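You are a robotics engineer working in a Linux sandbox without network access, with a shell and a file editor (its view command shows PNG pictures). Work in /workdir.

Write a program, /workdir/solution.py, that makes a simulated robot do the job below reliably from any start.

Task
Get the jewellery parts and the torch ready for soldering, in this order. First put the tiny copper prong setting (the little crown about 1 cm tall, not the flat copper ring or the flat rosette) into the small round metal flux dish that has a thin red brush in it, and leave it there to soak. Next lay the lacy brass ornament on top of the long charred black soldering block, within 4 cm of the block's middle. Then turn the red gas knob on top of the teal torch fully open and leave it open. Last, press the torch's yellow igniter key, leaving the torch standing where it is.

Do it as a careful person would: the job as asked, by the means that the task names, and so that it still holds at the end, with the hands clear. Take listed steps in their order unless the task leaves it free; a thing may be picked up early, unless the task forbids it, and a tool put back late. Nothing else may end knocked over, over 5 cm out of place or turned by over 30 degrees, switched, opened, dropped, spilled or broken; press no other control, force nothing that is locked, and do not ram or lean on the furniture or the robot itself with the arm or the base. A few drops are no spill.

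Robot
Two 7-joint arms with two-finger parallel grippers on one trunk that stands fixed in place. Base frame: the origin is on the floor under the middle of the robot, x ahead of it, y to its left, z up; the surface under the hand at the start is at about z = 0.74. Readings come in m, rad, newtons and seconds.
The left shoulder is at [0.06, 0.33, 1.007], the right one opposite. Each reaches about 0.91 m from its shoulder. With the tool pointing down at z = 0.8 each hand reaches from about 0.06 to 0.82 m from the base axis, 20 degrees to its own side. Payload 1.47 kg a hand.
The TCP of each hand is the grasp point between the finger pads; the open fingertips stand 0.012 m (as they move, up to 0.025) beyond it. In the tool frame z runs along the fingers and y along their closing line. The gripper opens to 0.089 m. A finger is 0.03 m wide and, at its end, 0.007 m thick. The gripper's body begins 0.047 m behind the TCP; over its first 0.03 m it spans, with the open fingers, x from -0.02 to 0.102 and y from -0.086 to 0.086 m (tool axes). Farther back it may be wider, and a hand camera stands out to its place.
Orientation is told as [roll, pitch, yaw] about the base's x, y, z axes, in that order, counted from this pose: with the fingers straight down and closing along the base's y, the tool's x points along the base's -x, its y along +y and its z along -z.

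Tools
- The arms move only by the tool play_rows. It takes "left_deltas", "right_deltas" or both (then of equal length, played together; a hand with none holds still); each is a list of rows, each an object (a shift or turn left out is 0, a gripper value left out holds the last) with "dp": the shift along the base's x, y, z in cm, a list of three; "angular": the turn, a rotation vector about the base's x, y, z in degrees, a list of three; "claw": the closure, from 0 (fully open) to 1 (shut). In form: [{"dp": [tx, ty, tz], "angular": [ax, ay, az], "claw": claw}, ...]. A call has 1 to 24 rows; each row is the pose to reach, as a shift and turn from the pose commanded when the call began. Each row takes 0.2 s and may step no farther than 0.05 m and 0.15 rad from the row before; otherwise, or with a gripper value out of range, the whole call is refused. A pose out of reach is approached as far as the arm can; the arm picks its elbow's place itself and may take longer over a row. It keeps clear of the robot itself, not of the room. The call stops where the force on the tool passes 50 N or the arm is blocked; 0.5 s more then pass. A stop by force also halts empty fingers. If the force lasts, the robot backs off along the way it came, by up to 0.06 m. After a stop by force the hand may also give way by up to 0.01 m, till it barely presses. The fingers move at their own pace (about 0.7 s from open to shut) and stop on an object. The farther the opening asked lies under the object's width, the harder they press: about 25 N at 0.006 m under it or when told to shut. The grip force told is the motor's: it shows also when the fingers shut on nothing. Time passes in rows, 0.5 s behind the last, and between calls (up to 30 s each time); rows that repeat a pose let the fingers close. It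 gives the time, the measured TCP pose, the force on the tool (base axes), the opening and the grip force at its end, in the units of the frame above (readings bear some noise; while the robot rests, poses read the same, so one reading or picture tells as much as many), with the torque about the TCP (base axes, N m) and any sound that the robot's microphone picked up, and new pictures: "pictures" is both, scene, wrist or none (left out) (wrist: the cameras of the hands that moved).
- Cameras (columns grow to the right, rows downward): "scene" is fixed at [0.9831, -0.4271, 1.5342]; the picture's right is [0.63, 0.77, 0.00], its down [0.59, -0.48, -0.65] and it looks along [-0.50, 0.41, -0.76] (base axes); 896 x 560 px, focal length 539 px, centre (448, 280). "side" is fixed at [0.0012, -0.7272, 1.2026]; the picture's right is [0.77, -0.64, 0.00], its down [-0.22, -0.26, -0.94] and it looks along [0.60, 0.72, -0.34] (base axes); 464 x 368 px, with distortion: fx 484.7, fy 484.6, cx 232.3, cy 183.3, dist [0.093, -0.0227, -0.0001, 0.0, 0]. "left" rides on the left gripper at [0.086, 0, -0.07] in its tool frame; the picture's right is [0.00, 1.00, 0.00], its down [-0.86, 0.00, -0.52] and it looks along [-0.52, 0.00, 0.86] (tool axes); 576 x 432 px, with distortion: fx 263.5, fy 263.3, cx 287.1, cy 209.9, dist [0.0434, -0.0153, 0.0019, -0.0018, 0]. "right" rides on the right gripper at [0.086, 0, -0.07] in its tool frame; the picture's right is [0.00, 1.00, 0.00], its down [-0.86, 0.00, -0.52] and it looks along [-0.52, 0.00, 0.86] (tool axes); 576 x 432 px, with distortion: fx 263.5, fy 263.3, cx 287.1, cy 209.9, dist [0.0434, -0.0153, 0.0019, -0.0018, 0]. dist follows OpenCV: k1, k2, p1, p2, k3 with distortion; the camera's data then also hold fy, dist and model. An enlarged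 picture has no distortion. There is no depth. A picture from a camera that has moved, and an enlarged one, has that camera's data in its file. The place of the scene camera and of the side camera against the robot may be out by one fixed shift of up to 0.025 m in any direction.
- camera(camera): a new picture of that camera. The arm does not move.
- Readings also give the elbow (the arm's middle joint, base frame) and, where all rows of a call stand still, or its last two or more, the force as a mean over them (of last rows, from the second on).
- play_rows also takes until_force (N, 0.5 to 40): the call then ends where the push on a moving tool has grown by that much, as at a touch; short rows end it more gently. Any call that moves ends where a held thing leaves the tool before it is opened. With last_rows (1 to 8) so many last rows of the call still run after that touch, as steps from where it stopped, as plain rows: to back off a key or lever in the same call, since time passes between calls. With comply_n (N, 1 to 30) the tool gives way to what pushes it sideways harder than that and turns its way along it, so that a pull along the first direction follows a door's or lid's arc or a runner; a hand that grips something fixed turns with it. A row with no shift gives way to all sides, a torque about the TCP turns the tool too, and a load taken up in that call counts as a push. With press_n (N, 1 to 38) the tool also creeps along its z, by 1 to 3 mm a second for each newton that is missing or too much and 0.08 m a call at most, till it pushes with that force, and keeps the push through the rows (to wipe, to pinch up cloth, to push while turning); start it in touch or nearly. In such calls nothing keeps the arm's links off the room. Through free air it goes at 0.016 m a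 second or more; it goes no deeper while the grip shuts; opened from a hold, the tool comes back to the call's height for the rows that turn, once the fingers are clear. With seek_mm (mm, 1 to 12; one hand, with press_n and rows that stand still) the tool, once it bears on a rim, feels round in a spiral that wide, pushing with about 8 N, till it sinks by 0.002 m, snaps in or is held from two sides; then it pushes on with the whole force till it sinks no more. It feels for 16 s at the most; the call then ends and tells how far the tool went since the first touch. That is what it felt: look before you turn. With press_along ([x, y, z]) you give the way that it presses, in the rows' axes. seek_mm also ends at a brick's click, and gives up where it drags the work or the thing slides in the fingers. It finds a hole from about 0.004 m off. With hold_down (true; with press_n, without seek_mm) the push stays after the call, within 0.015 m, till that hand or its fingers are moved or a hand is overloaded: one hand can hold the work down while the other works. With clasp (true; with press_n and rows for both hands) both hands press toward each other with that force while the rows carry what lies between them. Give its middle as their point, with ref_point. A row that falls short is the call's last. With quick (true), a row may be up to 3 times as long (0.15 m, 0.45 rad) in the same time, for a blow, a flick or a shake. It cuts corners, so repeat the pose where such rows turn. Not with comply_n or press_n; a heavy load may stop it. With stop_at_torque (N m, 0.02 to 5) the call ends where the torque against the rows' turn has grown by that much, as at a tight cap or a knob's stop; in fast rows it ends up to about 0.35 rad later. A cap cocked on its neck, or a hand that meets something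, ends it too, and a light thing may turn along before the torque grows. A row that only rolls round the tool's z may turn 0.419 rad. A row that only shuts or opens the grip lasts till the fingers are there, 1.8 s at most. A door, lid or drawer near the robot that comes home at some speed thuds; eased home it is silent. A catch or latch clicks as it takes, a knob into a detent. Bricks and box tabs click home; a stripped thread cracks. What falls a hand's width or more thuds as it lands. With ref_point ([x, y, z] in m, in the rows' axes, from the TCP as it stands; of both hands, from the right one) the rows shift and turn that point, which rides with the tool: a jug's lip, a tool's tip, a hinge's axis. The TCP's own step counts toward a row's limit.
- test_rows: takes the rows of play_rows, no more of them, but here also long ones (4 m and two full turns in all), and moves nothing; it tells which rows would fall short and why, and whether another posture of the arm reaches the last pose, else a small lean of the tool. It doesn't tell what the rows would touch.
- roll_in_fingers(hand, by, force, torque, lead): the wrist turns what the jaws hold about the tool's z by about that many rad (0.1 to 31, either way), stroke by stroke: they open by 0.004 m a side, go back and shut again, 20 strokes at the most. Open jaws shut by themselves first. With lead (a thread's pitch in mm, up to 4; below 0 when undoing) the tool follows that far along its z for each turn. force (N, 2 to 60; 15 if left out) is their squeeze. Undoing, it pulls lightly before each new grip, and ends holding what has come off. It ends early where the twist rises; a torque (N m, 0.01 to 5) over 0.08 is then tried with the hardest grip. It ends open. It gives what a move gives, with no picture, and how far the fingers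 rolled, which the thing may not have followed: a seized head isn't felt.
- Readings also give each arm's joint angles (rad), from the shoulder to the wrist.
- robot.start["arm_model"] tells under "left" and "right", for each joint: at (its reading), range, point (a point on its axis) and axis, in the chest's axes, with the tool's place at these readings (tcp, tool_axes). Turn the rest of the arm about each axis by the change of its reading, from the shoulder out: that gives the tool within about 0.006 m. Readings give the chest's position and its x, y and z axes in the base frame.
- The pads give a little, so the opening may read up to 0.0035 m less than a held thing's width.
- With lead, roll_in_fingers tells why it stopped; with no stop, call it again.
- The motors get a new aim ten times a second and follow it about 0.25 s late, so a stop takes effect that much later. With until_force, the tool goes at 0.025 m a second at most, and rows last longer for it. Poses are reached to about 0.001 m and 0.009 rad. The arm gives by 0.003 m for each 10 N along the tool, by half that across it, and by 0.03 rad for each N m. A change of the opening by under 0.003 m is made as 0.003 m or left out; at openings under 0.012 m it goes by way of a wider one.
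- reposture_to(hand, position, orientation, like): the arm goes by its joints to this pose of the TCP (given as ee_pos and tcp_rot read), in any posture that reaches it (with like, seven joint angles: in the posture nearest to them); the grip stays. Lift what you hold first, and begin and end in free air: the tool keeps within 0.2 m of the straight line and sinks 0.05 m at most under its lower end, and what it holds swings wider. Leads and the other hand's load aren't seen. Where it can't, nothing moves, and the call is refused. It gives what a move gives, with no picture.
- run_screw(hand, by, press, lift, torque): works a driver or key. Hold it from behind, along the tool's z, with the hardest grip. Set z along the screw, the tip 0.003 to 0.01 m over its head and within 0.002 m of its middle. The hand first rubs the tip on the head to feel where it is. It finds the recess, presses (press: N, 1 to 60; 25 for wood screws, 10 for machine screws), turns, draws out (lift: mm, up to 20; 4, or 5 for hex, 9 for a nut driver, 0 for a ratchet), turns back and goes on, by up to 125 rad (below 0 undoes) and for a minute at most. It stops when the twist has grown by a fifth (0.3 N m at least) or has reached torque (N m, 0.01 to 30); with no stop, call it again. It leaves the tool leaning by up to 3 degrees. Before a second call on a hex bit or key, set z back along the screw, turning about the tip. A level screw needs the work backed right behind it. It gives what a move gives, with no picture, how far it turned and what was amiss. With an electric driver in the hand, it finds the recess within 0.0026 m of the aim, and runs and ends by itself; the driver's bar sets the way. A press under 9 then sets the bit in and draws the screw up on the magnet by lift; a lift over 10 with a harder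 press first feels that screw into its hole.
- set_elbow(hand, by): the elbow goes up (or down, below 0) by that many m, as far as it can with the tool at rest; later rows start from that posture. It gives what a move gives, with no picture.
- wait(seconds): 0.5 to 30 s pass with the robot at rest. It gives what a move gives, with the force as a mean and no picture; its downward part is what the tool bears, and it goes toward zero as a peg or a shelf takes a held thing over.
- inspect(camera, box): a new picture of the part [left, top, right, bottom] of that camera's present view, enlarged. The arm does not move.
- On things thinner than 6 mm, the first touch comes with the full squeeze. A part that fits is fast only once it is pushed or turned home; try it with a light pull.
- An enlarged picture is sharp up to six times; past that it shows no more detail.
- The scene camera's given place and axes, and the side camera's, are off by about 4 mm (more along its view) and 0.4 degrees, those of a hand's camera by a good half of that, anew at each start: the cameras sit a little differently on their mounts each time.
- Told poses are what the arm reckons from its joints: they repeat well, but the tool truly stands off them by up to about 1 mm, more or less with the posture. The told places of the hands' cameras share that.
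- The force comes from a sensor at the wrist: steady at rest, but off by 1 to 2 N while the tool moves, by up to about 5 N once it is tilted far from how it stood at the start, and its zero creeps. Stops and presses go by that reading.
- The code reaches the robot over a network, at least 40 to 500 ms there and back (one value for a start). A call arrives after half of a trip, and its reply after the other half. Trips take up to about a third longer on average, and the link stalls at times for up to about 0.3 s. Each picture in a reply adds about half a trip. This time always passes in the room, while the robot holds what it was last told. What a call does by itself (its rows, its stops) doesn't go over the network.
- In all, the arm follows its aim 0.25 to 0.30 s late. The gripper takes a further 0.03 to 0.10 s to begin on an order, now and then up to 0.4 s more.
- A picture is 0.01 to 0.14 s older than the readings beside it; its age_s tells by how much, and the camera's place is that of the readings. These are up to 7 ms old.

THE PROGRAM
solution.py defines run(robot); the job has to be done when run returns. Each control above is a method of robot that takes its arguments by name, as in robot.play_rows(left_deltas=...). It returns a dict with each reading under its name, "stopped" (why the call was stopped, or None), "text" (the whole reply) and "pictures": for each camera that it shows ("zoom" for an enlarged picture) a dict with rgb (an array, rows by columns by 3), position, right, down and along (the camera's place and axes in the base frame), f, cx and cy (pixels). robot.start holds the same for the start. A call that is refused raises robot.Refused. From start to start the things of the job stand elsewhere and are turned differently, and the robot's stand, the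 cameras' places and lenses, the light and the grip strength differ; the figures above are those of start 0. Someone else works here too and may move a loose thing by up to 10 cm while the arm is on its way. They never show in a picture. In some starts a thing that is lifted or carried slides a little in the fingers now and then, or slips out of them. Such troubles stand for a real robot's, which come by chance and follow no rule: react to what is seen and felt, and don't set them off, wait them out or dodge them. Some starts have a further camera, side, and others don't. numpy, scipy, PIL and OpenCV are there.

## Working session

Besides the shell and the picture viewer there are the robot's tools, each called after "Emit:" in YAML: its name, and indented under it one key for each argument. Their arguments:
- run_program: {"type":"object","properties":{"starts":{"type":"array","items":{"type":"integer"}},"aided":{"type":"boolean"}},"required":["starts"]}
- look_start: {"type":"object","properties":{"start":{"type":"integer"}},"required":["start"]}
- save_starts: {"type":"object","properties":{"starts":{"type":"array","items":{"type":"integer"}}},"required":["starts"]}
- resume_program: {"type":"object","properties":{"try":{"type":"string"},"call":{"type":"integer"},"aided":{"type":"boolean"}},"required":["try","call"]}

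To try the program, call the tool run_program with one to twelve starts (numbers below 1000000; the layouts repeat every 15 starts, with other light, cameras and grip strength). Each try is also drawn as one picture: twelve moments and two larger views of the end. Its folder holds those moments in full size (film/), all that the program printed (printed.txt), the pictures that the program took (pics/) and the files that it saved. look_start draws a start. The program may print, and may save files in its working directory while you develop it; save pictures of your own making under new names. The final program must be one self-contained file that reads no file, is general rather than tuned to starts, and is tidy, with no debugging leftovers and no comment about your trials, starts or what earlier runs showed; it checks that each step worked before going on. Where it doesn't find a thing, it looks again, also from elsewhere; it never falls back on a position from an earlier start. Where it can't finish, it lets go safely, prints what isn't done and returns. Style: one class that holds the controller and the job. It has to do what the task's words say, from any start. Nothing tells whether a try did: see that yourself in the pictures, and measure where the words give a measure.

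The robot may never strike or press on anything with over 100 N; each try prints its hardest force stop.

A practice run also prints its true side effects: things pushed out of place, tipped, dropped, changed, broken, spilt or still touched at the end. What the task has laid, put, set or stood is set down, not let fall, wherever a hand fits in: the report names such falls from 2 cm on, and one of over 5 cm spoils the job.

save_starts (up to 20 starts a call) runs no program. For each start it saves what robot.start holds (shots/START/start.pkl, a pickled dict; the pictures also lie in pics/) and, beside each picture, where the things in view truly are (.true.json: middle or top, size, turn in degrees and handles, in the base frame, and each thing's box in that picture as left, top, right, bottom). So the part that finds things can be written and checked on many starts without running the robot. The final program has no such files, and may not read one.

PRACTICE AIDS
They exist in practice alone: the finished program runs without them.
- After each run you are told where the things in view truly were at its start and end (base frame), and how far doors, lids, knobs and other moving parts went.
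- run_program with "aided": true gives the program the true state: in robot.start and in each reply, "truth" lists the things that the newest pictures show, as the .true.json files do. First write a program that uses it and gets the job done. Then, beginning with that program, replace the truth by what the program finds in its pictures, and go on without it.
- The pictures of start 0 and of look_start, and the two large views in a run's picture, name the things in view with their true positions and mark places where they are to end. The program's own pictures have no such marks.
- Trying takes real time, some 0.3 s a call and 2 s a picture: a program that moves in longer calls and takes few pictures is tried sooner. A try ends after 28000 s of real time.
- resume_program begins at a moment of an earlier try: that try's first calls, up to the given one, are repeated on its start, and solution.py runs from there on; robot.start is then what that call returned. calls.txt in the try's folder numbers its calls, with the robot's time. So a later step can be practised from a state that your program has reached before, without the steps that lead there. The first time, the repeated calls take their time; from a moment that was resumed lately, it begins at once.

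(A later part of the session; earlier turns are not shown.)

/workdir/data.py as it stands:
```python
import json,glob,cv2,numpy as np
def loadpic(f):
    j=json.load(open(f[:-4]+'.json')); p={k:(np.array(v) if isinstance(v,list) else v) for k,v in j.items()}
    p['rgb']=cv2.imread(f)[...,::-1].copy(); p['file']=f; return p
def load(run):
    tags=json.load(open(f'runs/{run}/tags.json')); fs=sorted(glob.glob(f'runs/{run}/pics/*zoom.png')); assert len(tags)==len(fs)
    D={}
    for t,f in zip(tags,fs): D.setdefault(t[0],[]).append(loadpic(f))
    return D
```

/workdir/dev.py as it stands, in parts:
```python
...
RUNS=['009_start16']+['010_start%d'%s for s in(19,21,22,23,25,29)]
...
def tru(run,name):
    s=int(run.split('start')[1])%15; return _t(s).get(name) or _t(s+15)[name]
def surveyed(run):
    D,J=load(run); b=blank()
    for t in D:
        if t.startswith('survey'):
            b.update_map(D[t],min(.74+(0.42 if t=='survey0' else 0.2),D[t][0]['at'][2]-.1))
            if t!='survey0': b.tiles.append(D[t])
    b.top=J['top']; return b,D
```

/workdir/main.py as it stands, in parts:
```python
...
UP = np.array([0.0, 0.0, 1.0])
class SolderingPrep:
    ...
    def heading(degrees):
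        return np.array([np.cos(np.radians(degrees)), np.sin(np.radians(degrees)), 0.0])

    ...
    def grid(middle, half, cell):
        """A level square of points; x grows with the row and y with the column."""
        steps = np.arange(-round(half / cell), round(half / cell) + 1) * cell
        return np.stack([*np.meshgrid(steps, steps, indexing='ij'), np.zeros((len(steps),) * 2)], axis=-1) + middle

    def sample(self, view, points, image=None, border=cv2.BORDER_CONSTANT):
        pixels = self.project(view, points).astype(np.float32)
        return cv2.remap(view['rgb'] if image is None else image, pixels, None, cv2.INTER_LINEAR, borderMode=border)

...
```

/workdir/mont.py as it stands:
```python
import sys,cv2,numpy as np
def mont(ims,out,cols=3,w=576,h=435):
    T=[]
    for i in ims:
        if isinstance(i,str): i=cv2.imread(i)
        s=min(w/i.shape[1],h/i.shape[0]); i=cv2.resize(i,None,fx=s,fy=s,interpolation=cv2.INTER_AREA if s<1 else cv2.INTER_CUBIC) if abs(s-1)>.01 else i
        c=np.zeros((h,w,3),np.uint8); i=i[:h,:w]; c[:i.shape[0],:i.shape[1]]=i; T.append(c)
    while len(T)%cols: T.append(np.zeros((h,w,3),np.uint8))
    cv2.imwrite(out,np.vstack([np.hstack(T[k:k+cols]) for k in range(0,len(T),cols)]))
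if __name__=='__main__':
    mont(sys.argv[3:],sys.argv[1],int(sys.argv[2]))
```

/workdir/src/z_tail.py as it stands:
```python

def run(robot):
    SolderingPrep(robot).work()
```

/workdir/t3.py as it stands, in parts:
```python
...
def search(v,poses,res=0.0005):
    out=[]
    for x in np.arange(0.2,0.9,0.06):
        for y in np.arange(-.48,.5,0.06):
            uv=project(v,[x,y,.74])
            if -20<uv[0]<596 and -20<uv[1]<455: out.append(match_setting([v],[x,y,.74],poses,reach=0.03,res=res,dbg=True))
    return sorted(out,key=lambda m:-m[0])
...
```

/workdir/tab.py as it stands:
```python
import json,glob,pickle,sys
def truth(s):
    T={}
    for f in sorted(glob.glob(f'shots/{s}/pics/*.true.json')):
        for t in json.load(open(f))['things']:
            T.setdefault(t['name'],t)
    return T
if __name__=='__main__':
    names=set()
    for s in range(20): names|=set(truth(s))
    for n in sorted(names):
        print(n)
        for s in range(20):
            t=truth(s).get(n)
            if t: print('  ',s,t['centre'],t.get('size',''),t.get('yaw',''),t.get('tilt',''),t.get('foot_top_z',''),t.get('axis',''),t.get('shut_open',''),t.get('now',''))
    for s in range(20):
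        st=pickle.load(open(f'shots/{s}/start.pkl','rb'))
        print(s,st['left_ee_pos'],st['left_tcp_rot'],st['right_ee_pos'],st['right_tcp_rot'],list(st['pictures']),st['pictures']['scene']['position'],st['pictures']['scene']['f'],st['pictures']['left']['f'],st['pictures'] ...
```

View /workdir/v/a.png

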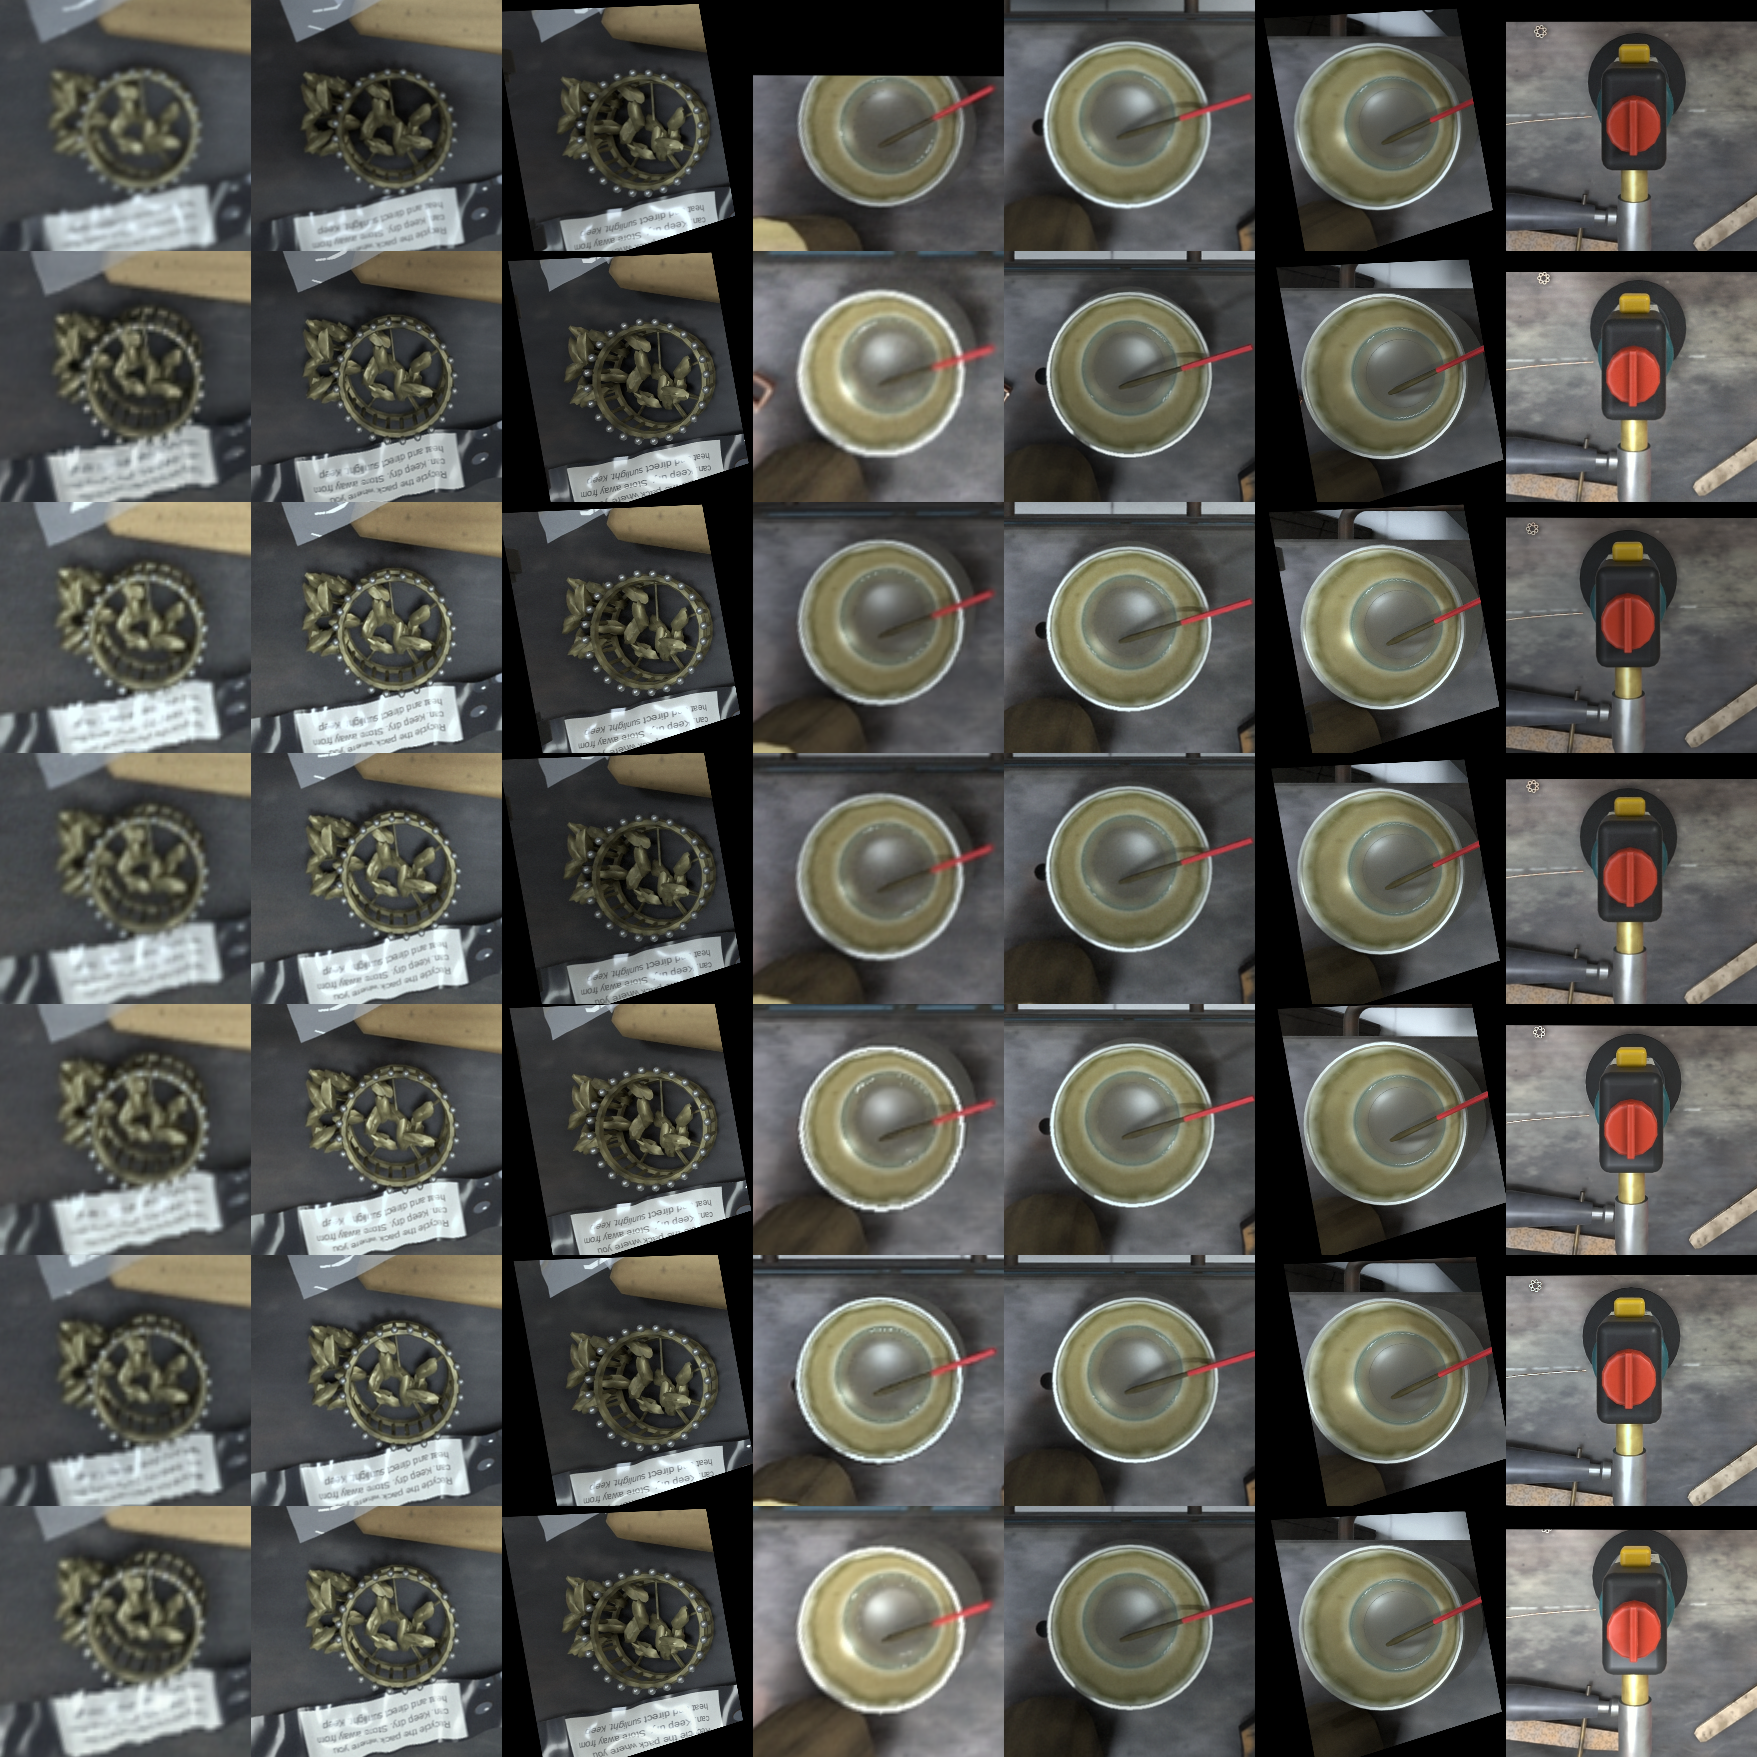

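```bash
cd /workdir && cat > src/d_find.py <<'E'
    # ---------------------------------------------------------------- finding
    # A finder takes views, a point and how far round it to search. It returns its finds, the best first:
    # dicts with score, at (the middle of the thing's underside) and, where it has one, yaw.

    @staticmethod
    def tones(rgb):
        """Lightness, redness and yellowness, each on a log scale."""
        red, green, blue = np.moveaxis(np.log(rgb.astype(np.float32) + 15), -1, 0)
        return (red + green + blue) / 3, red - green, green - blue

    def olive(self, rgb):
        _, red, yellow = self.tones(rgb)
        return np.clip(yellow - 2 * np.maximum(red - 0.03, 0) - 2 * np.maximum(-red, 0), 0, 0.3) / 0.3

    @staticmethod
    def band(image, inner, outer, cell):
        """The image's mean over a ring round each pixel."""
        steps = np.arange(-int(outer / cell) - 1, int(outer / cell) + 2)
        radius = np.hypot(steps[:, None], steps)
        ring = np.clip(np.minimum(radius - inner / cell, outer / cell - radius) + 0.5, 0, 1).astype(np.float32)
        return cv2.filter2D(image.astype(np.float32), -1, ring / ring.sum())

    def ridge(self, light, radius, cell):
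        """The share of a circle round each pixel that runs along a thin bright line."""
        thin = cv2.GaussianBlur(light, (0, 0), 0.0005 / cell) - cv2.GaussianBlur(light, (0, 0), 0.002 / cell)
        return self.band(np.tanh(thin / 0.05), radius - 0.0006, radius + 0.0006, cell)

    def best_places(self, views, near, reach, rise, rate):
        """Rates the views as flattened onto a level this far over the point; returns the peaks, lowered again."""
        cell = 0.001 if reach > 0.05 else 0.0005
        plane = self.grid(near + rise * UP, reach + 0.04, cell)
        total, count = 0, 0
        for view in views:
            seen = self.sample(view, plane, np.ones(view['rgb'].shape[:2], np.float32))
            total, count = total + seen * rate(self.sample(view, plane, border=cv2.BORDER_REPLICATE), cell), count + seen
        scores = total / np.maximum(count, min(2, len(views)))
        peaks = (scores == ndimage.maximum_filter(scores, int(0.05 / cell))) & (np.abs(plane - near)[..., :2].max(axis=2) <= reach)
        finds = [{'score': score, 'at': at - rise * UP} for score, at in zip(scores[peaks], plane[peaks])]
        return sorted(finds, key=lambda find: -find['score'])

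    def find_dish(self, views, near, reach):
        """A bright rim round an olive band, with the red brush across it."""
        def rate(flat, cell):
            olive, (light, red, _) = self.olive(flat), self.tones(flat)
            lining = self.band(olive, 0.022, 0.029, cell) - self.band(olive, 0.034, 0.039, cell)
            brush = np.clip(self.band(red > 0.3, 0.02, 0.04, cell) / 0.005, 0, 1)
            return np.clip(lining, 0, 1) * (0.3 + 0.2 * brush + 0.5 * self.ridge(light, 0.0323, cell))

        return [find for find in self.best_places(views, near, reach, 0.03, rate) if find['score'] > -9]

    def find_ornament(self, views, near, reach):
        """A thin olive ring filled with olive fretwork; its yaw points to the leaves that stand out from it."""
        def rate(flat, cell):
            olive, light = self.olive(flat), self.tones(flat)[0]
            fret = np.abs(cv2.GaussianBlur(light, (0, 0), 0.0008 / cell) - cv2.GaussianBlur(light, (0, 0), 0.003 / cell))
            brass = self.band(olive, -1, 0.023, cell) - self.band(olive, 0.026, 0.032, cell)
            lacy = np.clip(self.band(np.minimum(fret, 0.1) * olive, -1, 0.02, cell) / 0.03, 0, 1)
            return np.clip(brass / 0.4, 0, 1) * lacy * (0.4 + self.ridge(light + olive / 3, 0.0222, cell))

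        finds = [find for find in self.best_places(views, near, reach, 0.016, rate) if find['score'] > -9]
        for find in finds:
            ways = np.array([self.heading(yaw) for yaw in range(0, 360, 5)])
            outside = find['at'] + 0.008 * UP + ways[:, None] * np.linspace(0.029, 0.038, 6)[:, None]
            x, y, _ = sum(self.olive(self.sample(view, outside)).mean(axis=1) ** 2 for view in views) @ ways
            find['yaw'] = np.degrees(np.arctan2(y, x))
        return finds

E
cat > t5.py <<'E'
from dev import *
for r in RUNS:
    b,D=surveyed(r); print(r)
    for f,n,tag,off in((b.find_dish,'flux dish','dish',[0,0]),(b.find_ornament,'brass filigree ornament','ornament',[0.001,0.008])):
        c=np.array(tru(r,n)['centre']); c[2]=b.top; c[:2]+=off
        good=[];bad=[]; t0=time.time()
        for V in b.tiles:
            for x in f(V,V[0]['aimed']+[0.06,0,0],0.3):
                (good if np.linalg.norm(x['at']-c)<0.012 else bad).append((round(float(x['score']),2),np.round((x['at']-c)[:2]*1000).tolist()))
        s=f'  {tag} {time.time()-t0:.1f}s tiles {good} bad {sorted(bad)[::-1][:1]}'
        for t in(tag,tag+'hover'):
            x=f(D[t],c,0.03)[0]; s+=f" | {x['score']:.2f} {np.round((x['at']-c)[:2]*1000,1)} {x.get('yaw',0):.0f}"
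        print(s)
E
python3 t5.py
```

```text
< truncated: earlier output is in /tmp/bash_jobs.1000/fad90f8d06ec/stdout >
0, -3.0]), (0.0, [1.0, -2.0]), (0.0, [1.0, -1.0]), (0.0, [1.0, 0.0]), (0.0, [1.0, 1.0]), (0.0, [1.0, 2.0]), (0.0, [1.0, 3.0]), (0.0, [1.0, 4.0]), (0.0, [1.0, 5.0]), (0.0, [1.0, 6.0]), (0.0, [1.0, 7.0]), (0.0, [1.0, 8.0]), (0.0, [1.0, 9.0]), (0.0, [1.0, 10.0]), (0.0, [1.0, 11.0]), (0.0, [2.0, -11.0]), (0.0, [2.0, -10.0]), (0.0, [2.0, -9.0]), (0.0, [2.0, -8.0]), (0.0, [2.0, -7.0]), (0.0, [2.0, -6.0]), (0.0, [2.0, -5.0]), (0.0, [2.0, -4.0]), (0.0, [2.0, -3.0]), (0.0, [2.0, -2.0]), (0.0, [2.0, -1.0]), (0.0, [2.0, 0.0]), (0.0, [2.0, 1.0]), (0.0, [2.0, 2.0]), (0.0, [2.0, 3.0]), (0.0, [2.0, 4.0]), (0.0, [2.0, 5.0]), (0.0, [2.0, 6.0]), (0.0, [2.0, 7.0]), (0.0, [2.0, 8.0]), (0.0, [2.0, 9.0]), (0.0, [2.0, 10.0]), (0.0, [2.0, 11.0]), (0.0, [3.0, -11.0]), (0.0, [3.0, -10.0]), (0.0, [3.0, -9.0]), (0.0, [3.0, -8.0]), (0.0, [3.0, -7.0]), (0.0, [3.0, -6.0]), (0.0, [3.0, -5.0]), (0.0, [3.0, -4.0]), (0.0, [3.0, -3.0]), (0.0, [3.0, -2.0]), (0.0, [3.0, -1.0]), (0.0, [3.0, 0.0]), (0.0, [3.0, 1.0]), (0.0, [3.0, 2.0]), (0.0, [3.0, 3.0]), (0.0, [3.0, 4.0]), (0.0, [3.0, 5.0]), (0.0, [3.0, 6.0]), (0.0, [3.0, 7.0]), (0.0, [3.0, 8.0]), (0.0, [3.0, 9.0]), (0.0, [3.0, 10.0]), (0.0, [3.0, 11.0]), (0.0, [4.0, -11.0]), (0.0, [4.0, -10.0]), (0.0, [4.0, -9.0]), (0.0, [4.0, -8.0]), (0.0, [4.0, -7.0]), (0.0, [4.0, -6.0]), (0.0, [4.0, -5.0]), (0.0, [4.0, -4.0]), (0.0, [4.0, -3.0]), (0.0, [4.0, -2.0]), (0.0, [4.0, -1.0]), (0.0, [4.0, 0.0]), (0.0, [4.0, 1.0]), (0.0, [4.0, 2.0]), (0.0, [4.0, 3.0]), (0.0, [4.0, 4.0]), (0.0, [4.0, 5.0]), (0.0, [4.0, 6.0]), (0.0, [4.0, 7.0]), (0.0, [4.0, 8.0]), (0.0, [4.0, 9.0]), (0.0, [4.0, 10.0]), (0.0, [4.0, 11.0]), (0.0, [5.0, -10.0]), (0.0, [5.0, -9.0]), (0.0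, [5.0, -8.0]), (0.0, [5.0, -7.0]), (0.0, [5.0, -6.0]), (0.0, [5.0, -5.0]), (0.0, [5.0, -4.0]), (0.0, [5.0, -3.0]), (0.0, [5.0, -2.0]), (0.0, [5.0, -1.0]), (0.0, [5.0, 0.0]), (0.0, [5.0, 1.0]), (0.0, [5.0, 2.0]), (0.0, [5.0, 3.0]), (0.0, [5.0, 4.0]), (0.0, [5.0, 5.0]), (0.0, [5.0, 6.0]), (0.0, [5.0, 7.0]), (0.0, [5.0, 8.0]), (0.0, [5.0, 9.0]), (0.0, [5.0, 10.0]), (0.0, [6.0, -10.0]), (0.0, [6.0, -9.0]), (0.0, [6.0, -8.0]), (0.0, [6.0, -7.0]), (0.0, [6.0, -6.0]), (0.0, [6.0, -5.0]), (0.0, [6.0, -4.0]), (0.0, [6.0, -3.0]), (0.0, [6.0, -2.0]), (0.0, [6.0, -1.0]), (0.0, [6.0, 0.0]), (0.0, [6.0, 1.0]), (0.0, [6.0, 2.0]), (0.0, [6.0, 3.0]), (0.0, [6.0, 4.0]), (0.0, [6.0, 5.0]), (0.0, [6.0, 6.0]), (0.0, [6.0, 7.0]), (0.0, [6.0, 8.0]), (0.0, [6.0, 9.0]), (0.0, [6.0, 10.0]), (0.0, [7.0, -9.0]), (0.0, [7.0, -8.0]), (0.0, [7.0, -7.0]), (0.0, [7.0, -6.0]), (0.0, [7.0, -5.0]), (0.0, [7.0, -4.0]), (0.0, [7.0, -3.0]), (0.0, [7.0, -2.0]), (0.0, [7.0, -1.0]), (0.0, [7.0, 0.0]), (0.0, [7.0, 1.0]), (0.0, [7.0, 2.0]), (0.0, [7.0, 3.0]), (0.0, [7.0, 4.0]), (0.0, [7.0, 5.0]), (0.0, [7.0, 6.0]), (0.0, [7.0, 7.0]), (0.0, [7.0, 8.0]), (0.0, [7.0, 9.0]), (0.0, [8.0, -8.0]), (0.0, [8.0, -7.0]), (0.0, [8.0, -6.0]), (0.0, [8.0, -5.0]), (0.0, [8.0, -4.0]), (0.0, [8.0, -3.0]), (0.0, [8.0, -2.0]), (0.0, [8.0, -1.0]), (0.0, [8.0, 0.0]), (0.0, [8.0, 1.0]), (0.0, [8.0, 2.0]), (0.0, [8.0, 3.0]), (0.0, [8.0, 4.0]), (0.0, [8.0, 5.0]), (0.0, [8.0, 6.0]), (0.0, [8.0, 7.0]), (0.0, [8.0, 8.0]), (0.0, [9.0, -7.0]), (0.0, [9.0, -6.0]), (0.0, [9.0, -5.0]), (0.0, [9.0, -4.0]), (0.0, [9.0, -3.0]), (0.0, [9.0, -2.0]), (0.0, [9.0, -1.0]), (0.0, [9.0, 0.0]), (0.0, [9.0, 1.0]), (0.0, [9.0, 2.0]), (0.0, [9.0, 3.0]), (0.0, [9.0, 4.0]), (0.0, [9.0, 5.0]), (0.0, [9.0, 6.0]), (0.0, [9.0, 7.0]), (0.0, [10.0, -6.0]), (0.0, [10.0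, -5.0]), (0.0, [10.0, -4.0]), (0.0, [10.0, -3.0]), (0.0, [10.0, -2.0]), (0.0, [10.0, -1.0]), (0.0, [10.0, 0.0]), (0.0, [10.0, 1.0]), (0.0, [10.0, 2.0]), (0.0, [10.0, 3.0]), (0.0, [10.0, 4.0]), (0.0, [10.0, 5.0]), (0.0, [10.0, 6.0]), (0.0, [11.0, -4.0]), (0.0, [11.0, -3.0]), (0.0, [11.0, -2.0]), (0.0, [11.0, -1.0]), (0.0, [11.0, 0.0]), (0.0, [11.0, 1.0]), (0.0, [11.0, 2.0]), (0.0, [11.0, 3.0]), (0.0, [11.0, 4.0]), (0.77, [-3.0, 1.0])] bad [(0.74, [-56.0, -160.0])] | 1.03 [-2.5  1. ] -107 | 1.30 [-1.5  1. ] -100
Still running in the background as job /tmp/bash_jobs.1000/fad90f8d06ec (pid 2048).
```

```bash
cd /workdir && kill -- -$(cat /tmp/bash_jobs.1000/fad90f8d06ec/pid); sed -i "s/if find\['score'\] > -9/if find['score'] > 0.1/" src/d_find.py && python3 - <<'E'
s=open('src/d_find.py').read()
s=s.replace("def best_places(self, views, near, reach, rise, rate):","def best_places(self, views, near, reach, rise, rate, least):")
s=s.replace("""        peaks = (scores == ndimage.maximum_filter(scores, int(0.05 / cell))) & (np.abs(plane - near)[..., :2].max(axis=2) <= reach)
""","""        peaks = (scores > least) & (scores == ndimage.maximum_filter(scores, int(0.05 / cell)))
        peaks &= np.abs(plane - near)[..., :2].max(axis=2) <= reach
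""")
s=s.replace("[find for find in self.best_places(views, near, reach, 0.03, rate) if find['score'] > 0.1]","self.best_places(views, near, reach, 0.03, rate, 0.1)")
s=s.replace("[find for find in self.best_places(views, near, reach, 0.016, rate) if find['score'] > 0.1]","self.best_places(views, near, reach, 0.016, rate, 0.1)")
open('src/d_find.py','w').write(s)
E
timeout 300 python3 t5.py | cut -c1-250
```

```text
009_start16
  dish 1.6s tiles [(0.57, [-1.0, 1.0])] bad [(0.28, [300.0, -481.0])] | 0.87 [-1.  -0.5] 0 | 0.79 [0.5 0. ] 0
  ornament 1.9s tiles [(0.62, [1.0, -1.0]), (0.81, [1.0, -2.0])] bad [(0.72, [-244.0, -89.0])] | 1.07 [ 0.5 -1.5] -105 | 1.30 [ 1.5 -1. ] -103
010_start19
  dish 1.6s tiles [(0.36, [0.0, 0.0]), (0.71, [-1.0, 1.0])] bad [(0.28, [301.0, -480.0])] | 0.86 [-1.  0.] 0 | 0.79 [0. 2.] 0
  ornament 1.9s tiles [(0.67, [1.0, -1.0])] bad [(0.75, [-53.0, -161.0])] | 1.04 [ 0.  -0.5] -107 | 1.25 [0.5 1.5] -103
010_start21
  dish 1.5s tiles [(0.26, [1.0, 1.0]), (0.74, [-2.0, 1.0])] bad [(0.27, [303.0, -478.0])] | 0.87 [1. 0.] 0 | 0.80 [0. 0.] 0
  ornament 1.8s tiles [(0.77, [1.0, 0.0])] bad [(0.76, [-54.0, -159.0])] | 1.07 [ 2.  -0.5] -106 | 1.34 [ 1. -1.] -102
010_start22
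  dish 1.5s tiles [(0.27, [-4.0, -1.0]), (0.73, [-1.0, 1.0])] bad [(0.27, [301.0, -479.0])] | 0.87 [-4.  0.] 0 | 0.79 [-3.   0.5] 0
  ornament 1.7s tiles [(0.77, [-3.0, 1.0])] bad [(0.74, [-56.0, -160.0])] | 1.03 [-2.5  1. ] -107 | 1.30 [-1.5  1. ] -100
010_start23
  dish 1.5s tiles [(0.37, [-2.0, 0.0]), (0.69, [0.0, 1.0])] bad [(0.28, [299.0, -478.0])] | 0.87 [-1.5  1. ] 0 | 0.78 [-2.5  1. ] 0
  ornament 1.7s tiles [(0.81, [-2.0, 1.0])] bad [(0.76, [-56.0, -158.0])] | 1.14 [-0.5  0.5] -107 | 1.32 [-1.5  1. ] -102
010_start25
  dish 1.5s tiles [(0.79, [-0.0, -0.0])] bad [(0.32, [303.0, -480.0])] | 0.86 [-0.5  2.5] 0 | 0.74 [0. 3.] 0
  ornament 1.8s tiles [(0.72, [0.0, 2.0])] bad [(0.75, [-53.0, -159.0])] | 1.00 [0.5 2. ] -108 | 1.30 [1.5 2.5] -103
010_start29
  dish 1.6s tiles [(0.71, [-2.0, -1.0]), (0.69, [-1.0, 1.0])] bad [(0.2, [298.0, -467.0])] | 0.86 [-2.  0.] 0 | 0.77 [-1.5  0.5] 0
  ornament 1.8s tiles [(0.71, [-3.0, 0.0])] bad [(0.72, [-252.0, -77.0])] | 1.02 [-2.   0.5] -107 | 1.28 [-1.5  0.5] -101
```

```bash
cd /workdir && cat > t6.py <<'E'
from dev import *
ims=[]
for r in RUNS[1:5]:
    b,D=surveyed(r); print(r)
    c=np.array(tru(r,'brass filigree ornament')['centre']); c[2]=b.top; c[:2]+=[0.001,0.008]
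    F=[]
    for V in b.tiles:
        F+=[(x,V) for x in b.find_ornament(V,V[0]['aimed']+[0.06,0,0],0.3)]
    F.sort(key=lambda t:-t[0]['score']); F=F[:5]+[(b.find_ornament(D['ornament'],c,0.03)[0],D['ornament'])]
    for x,V in F:
        cell=0.001; out=[]
        for v in V:
            flat=b.sample(v,b.grid(x['at']+[0,0,.016],0.05,cell),border=cv2.BORDER_REPLICATE)
            olive,light=b.olive(flat),b.tones(flat)[0]
            fret = np.abs(cv2.GaussianBlur(light, (0, 0), 0.0008 / cell) - cv2.GaussianBlur(light, (0, 0), 0.003 / cell))
            out.append([a[50,50] for a in(b.band(olive,-1,.023,cell),b.band(olive,.026,.032,cell),b.band(np.minimum(fret,.1)*olive,-1,.02,cell),b.ridge(light+olive/3,.0222,cell),b.band(light,-1,.023,cell),b.band(olive,.02,.023,cell))])
        k=np.linalg.norm(b.points[:,:2]-x['at'][:2],axis=1)<0.024
        print('  ',np.round((x['at']-c)[:2]*1000),round(float(x['score']),2),np.round(np.mean(out,0),3),np.round(np.percentile(b.points[k,2],[20,50,80])-b.top,3) if k.any() else '')
        ims.append(b.sample(V[0],b.grid(x['at']+[0,0,.016],0.05,0.0004))[...,::-1].copy())
mont(ims,'v/a.png',6,251,251)
E
timeout 300 python3 t6.py | cut -c1-250
```

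```text
010_start19
   [ -53. -161.] 0.75 [0.999 0.511 0.029 0.38  4.707 0.997] [0.012 0.018 0.024]
   [-249.  -78.] 0.69 [0.678 0.231 0.032 0.31  4.954 0.616] [0.    0.003 0.005]
   [ 1. -1.] 0.67 [0.413 0.193 0.035 0.814 4.348 0.404] [0.008 0.011 0.016]
   [-235.  -74.] 0.67 [0.677 0.299 0.032 0.316 4.922 0.616] [-0.     0.002  0.004]
   [-356.  302.] 0.22 [0.492 0.303 0.023 0.213 5.049 0.404] [0.014 0.021 0.024]
   [ 0. -1.] 1.04 [0.439 0.125 0.032 0.825 4.355 0.564] [0.008 0.011 0.016]
010_start21
   [1. 0.] 0.77 [0.431 0.178 0.038 0.81  4.515 0.359] [0.008 0.01  0.014]
   [ -54. -159.] 0.76 [0.999 0.475 0.031 0.366 4.816 0.997] [0.01  0.016 0.022]
   [-248.  -76.] 0.69 [0.67  0.238 0.032 0.332 5.076 0.608] [0.003 0.004 0.006]
   [ -76. -156.] 0.52 [0.633 0.333 0.031 0.17  4.33  0.524] [0.008 0.011 0.014]
   [-237.  -84.] 0.37 [0.269 0.138 0.011 0.162 4.9   0.213] [0.002 0.004 0.005]
   [ 2. -1.] 1.07 [0.444 0.126 0.033 0.875 4.456 0.554] [0.008 0.011 0.014]
010_start22
   [-3.  1.] 0.77 [0.415 0.152 0.035 0.764 4.469 0.371] [0.009 0.012 0.016]
   [ -56. -160.] 0.74 [0.999 0.5   0.03  0.353 4.751 0.996] [0.01  0.016 0.024]
   [-250.  -79.] 0.72 [0.681 0.226 0.032 0.337 5.05  0.618] [0.002 0.003 0.005]
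   [ -74. -157.] 0.59 [0.618 0.309 0.027 0.105 4.264 0.506] [0.009 0.012 0.017]
   [-238.  -76.] 0.33 [0.329 0.136 0.01  0.17  4.854 0.281] [0.001 0.003 0.004]
   [-2.  1.] 1.03 [0.429 0.123 0.032 0.884 4.463 0.531] [0.009 0.012 0.016]
010_start23
   [-2.  1.] 0.81 [0.475 0.21  0.042 0.817 4.485 0.378] [0.009 0.011 0.015]
   [ -56. -158.] 0.76 [0.999 0.49  0.03  0.376 4.818 0.997] [0.01  0.015 0.023]
   [-245.  -73.] 0.71 [0.666 0.282 0.031 0.37  5.074 0.589] [-0.     0.002  0.006]
   [-237.  -72.] 0.66 [0.67  0.306 0.032 0.327 5.062 0.61 ] [-0.001  0.002  0.004]
   [-355.  303.] 0.23 [0.509 0.319 0.024 0.208 4.95  0.433] [0.015 0.022 0.027]
   [-0.  1.] 1.14 [0.473 0.133 0.035 0.884 4.458 0.598] [0.009 0.012 0.015]
```

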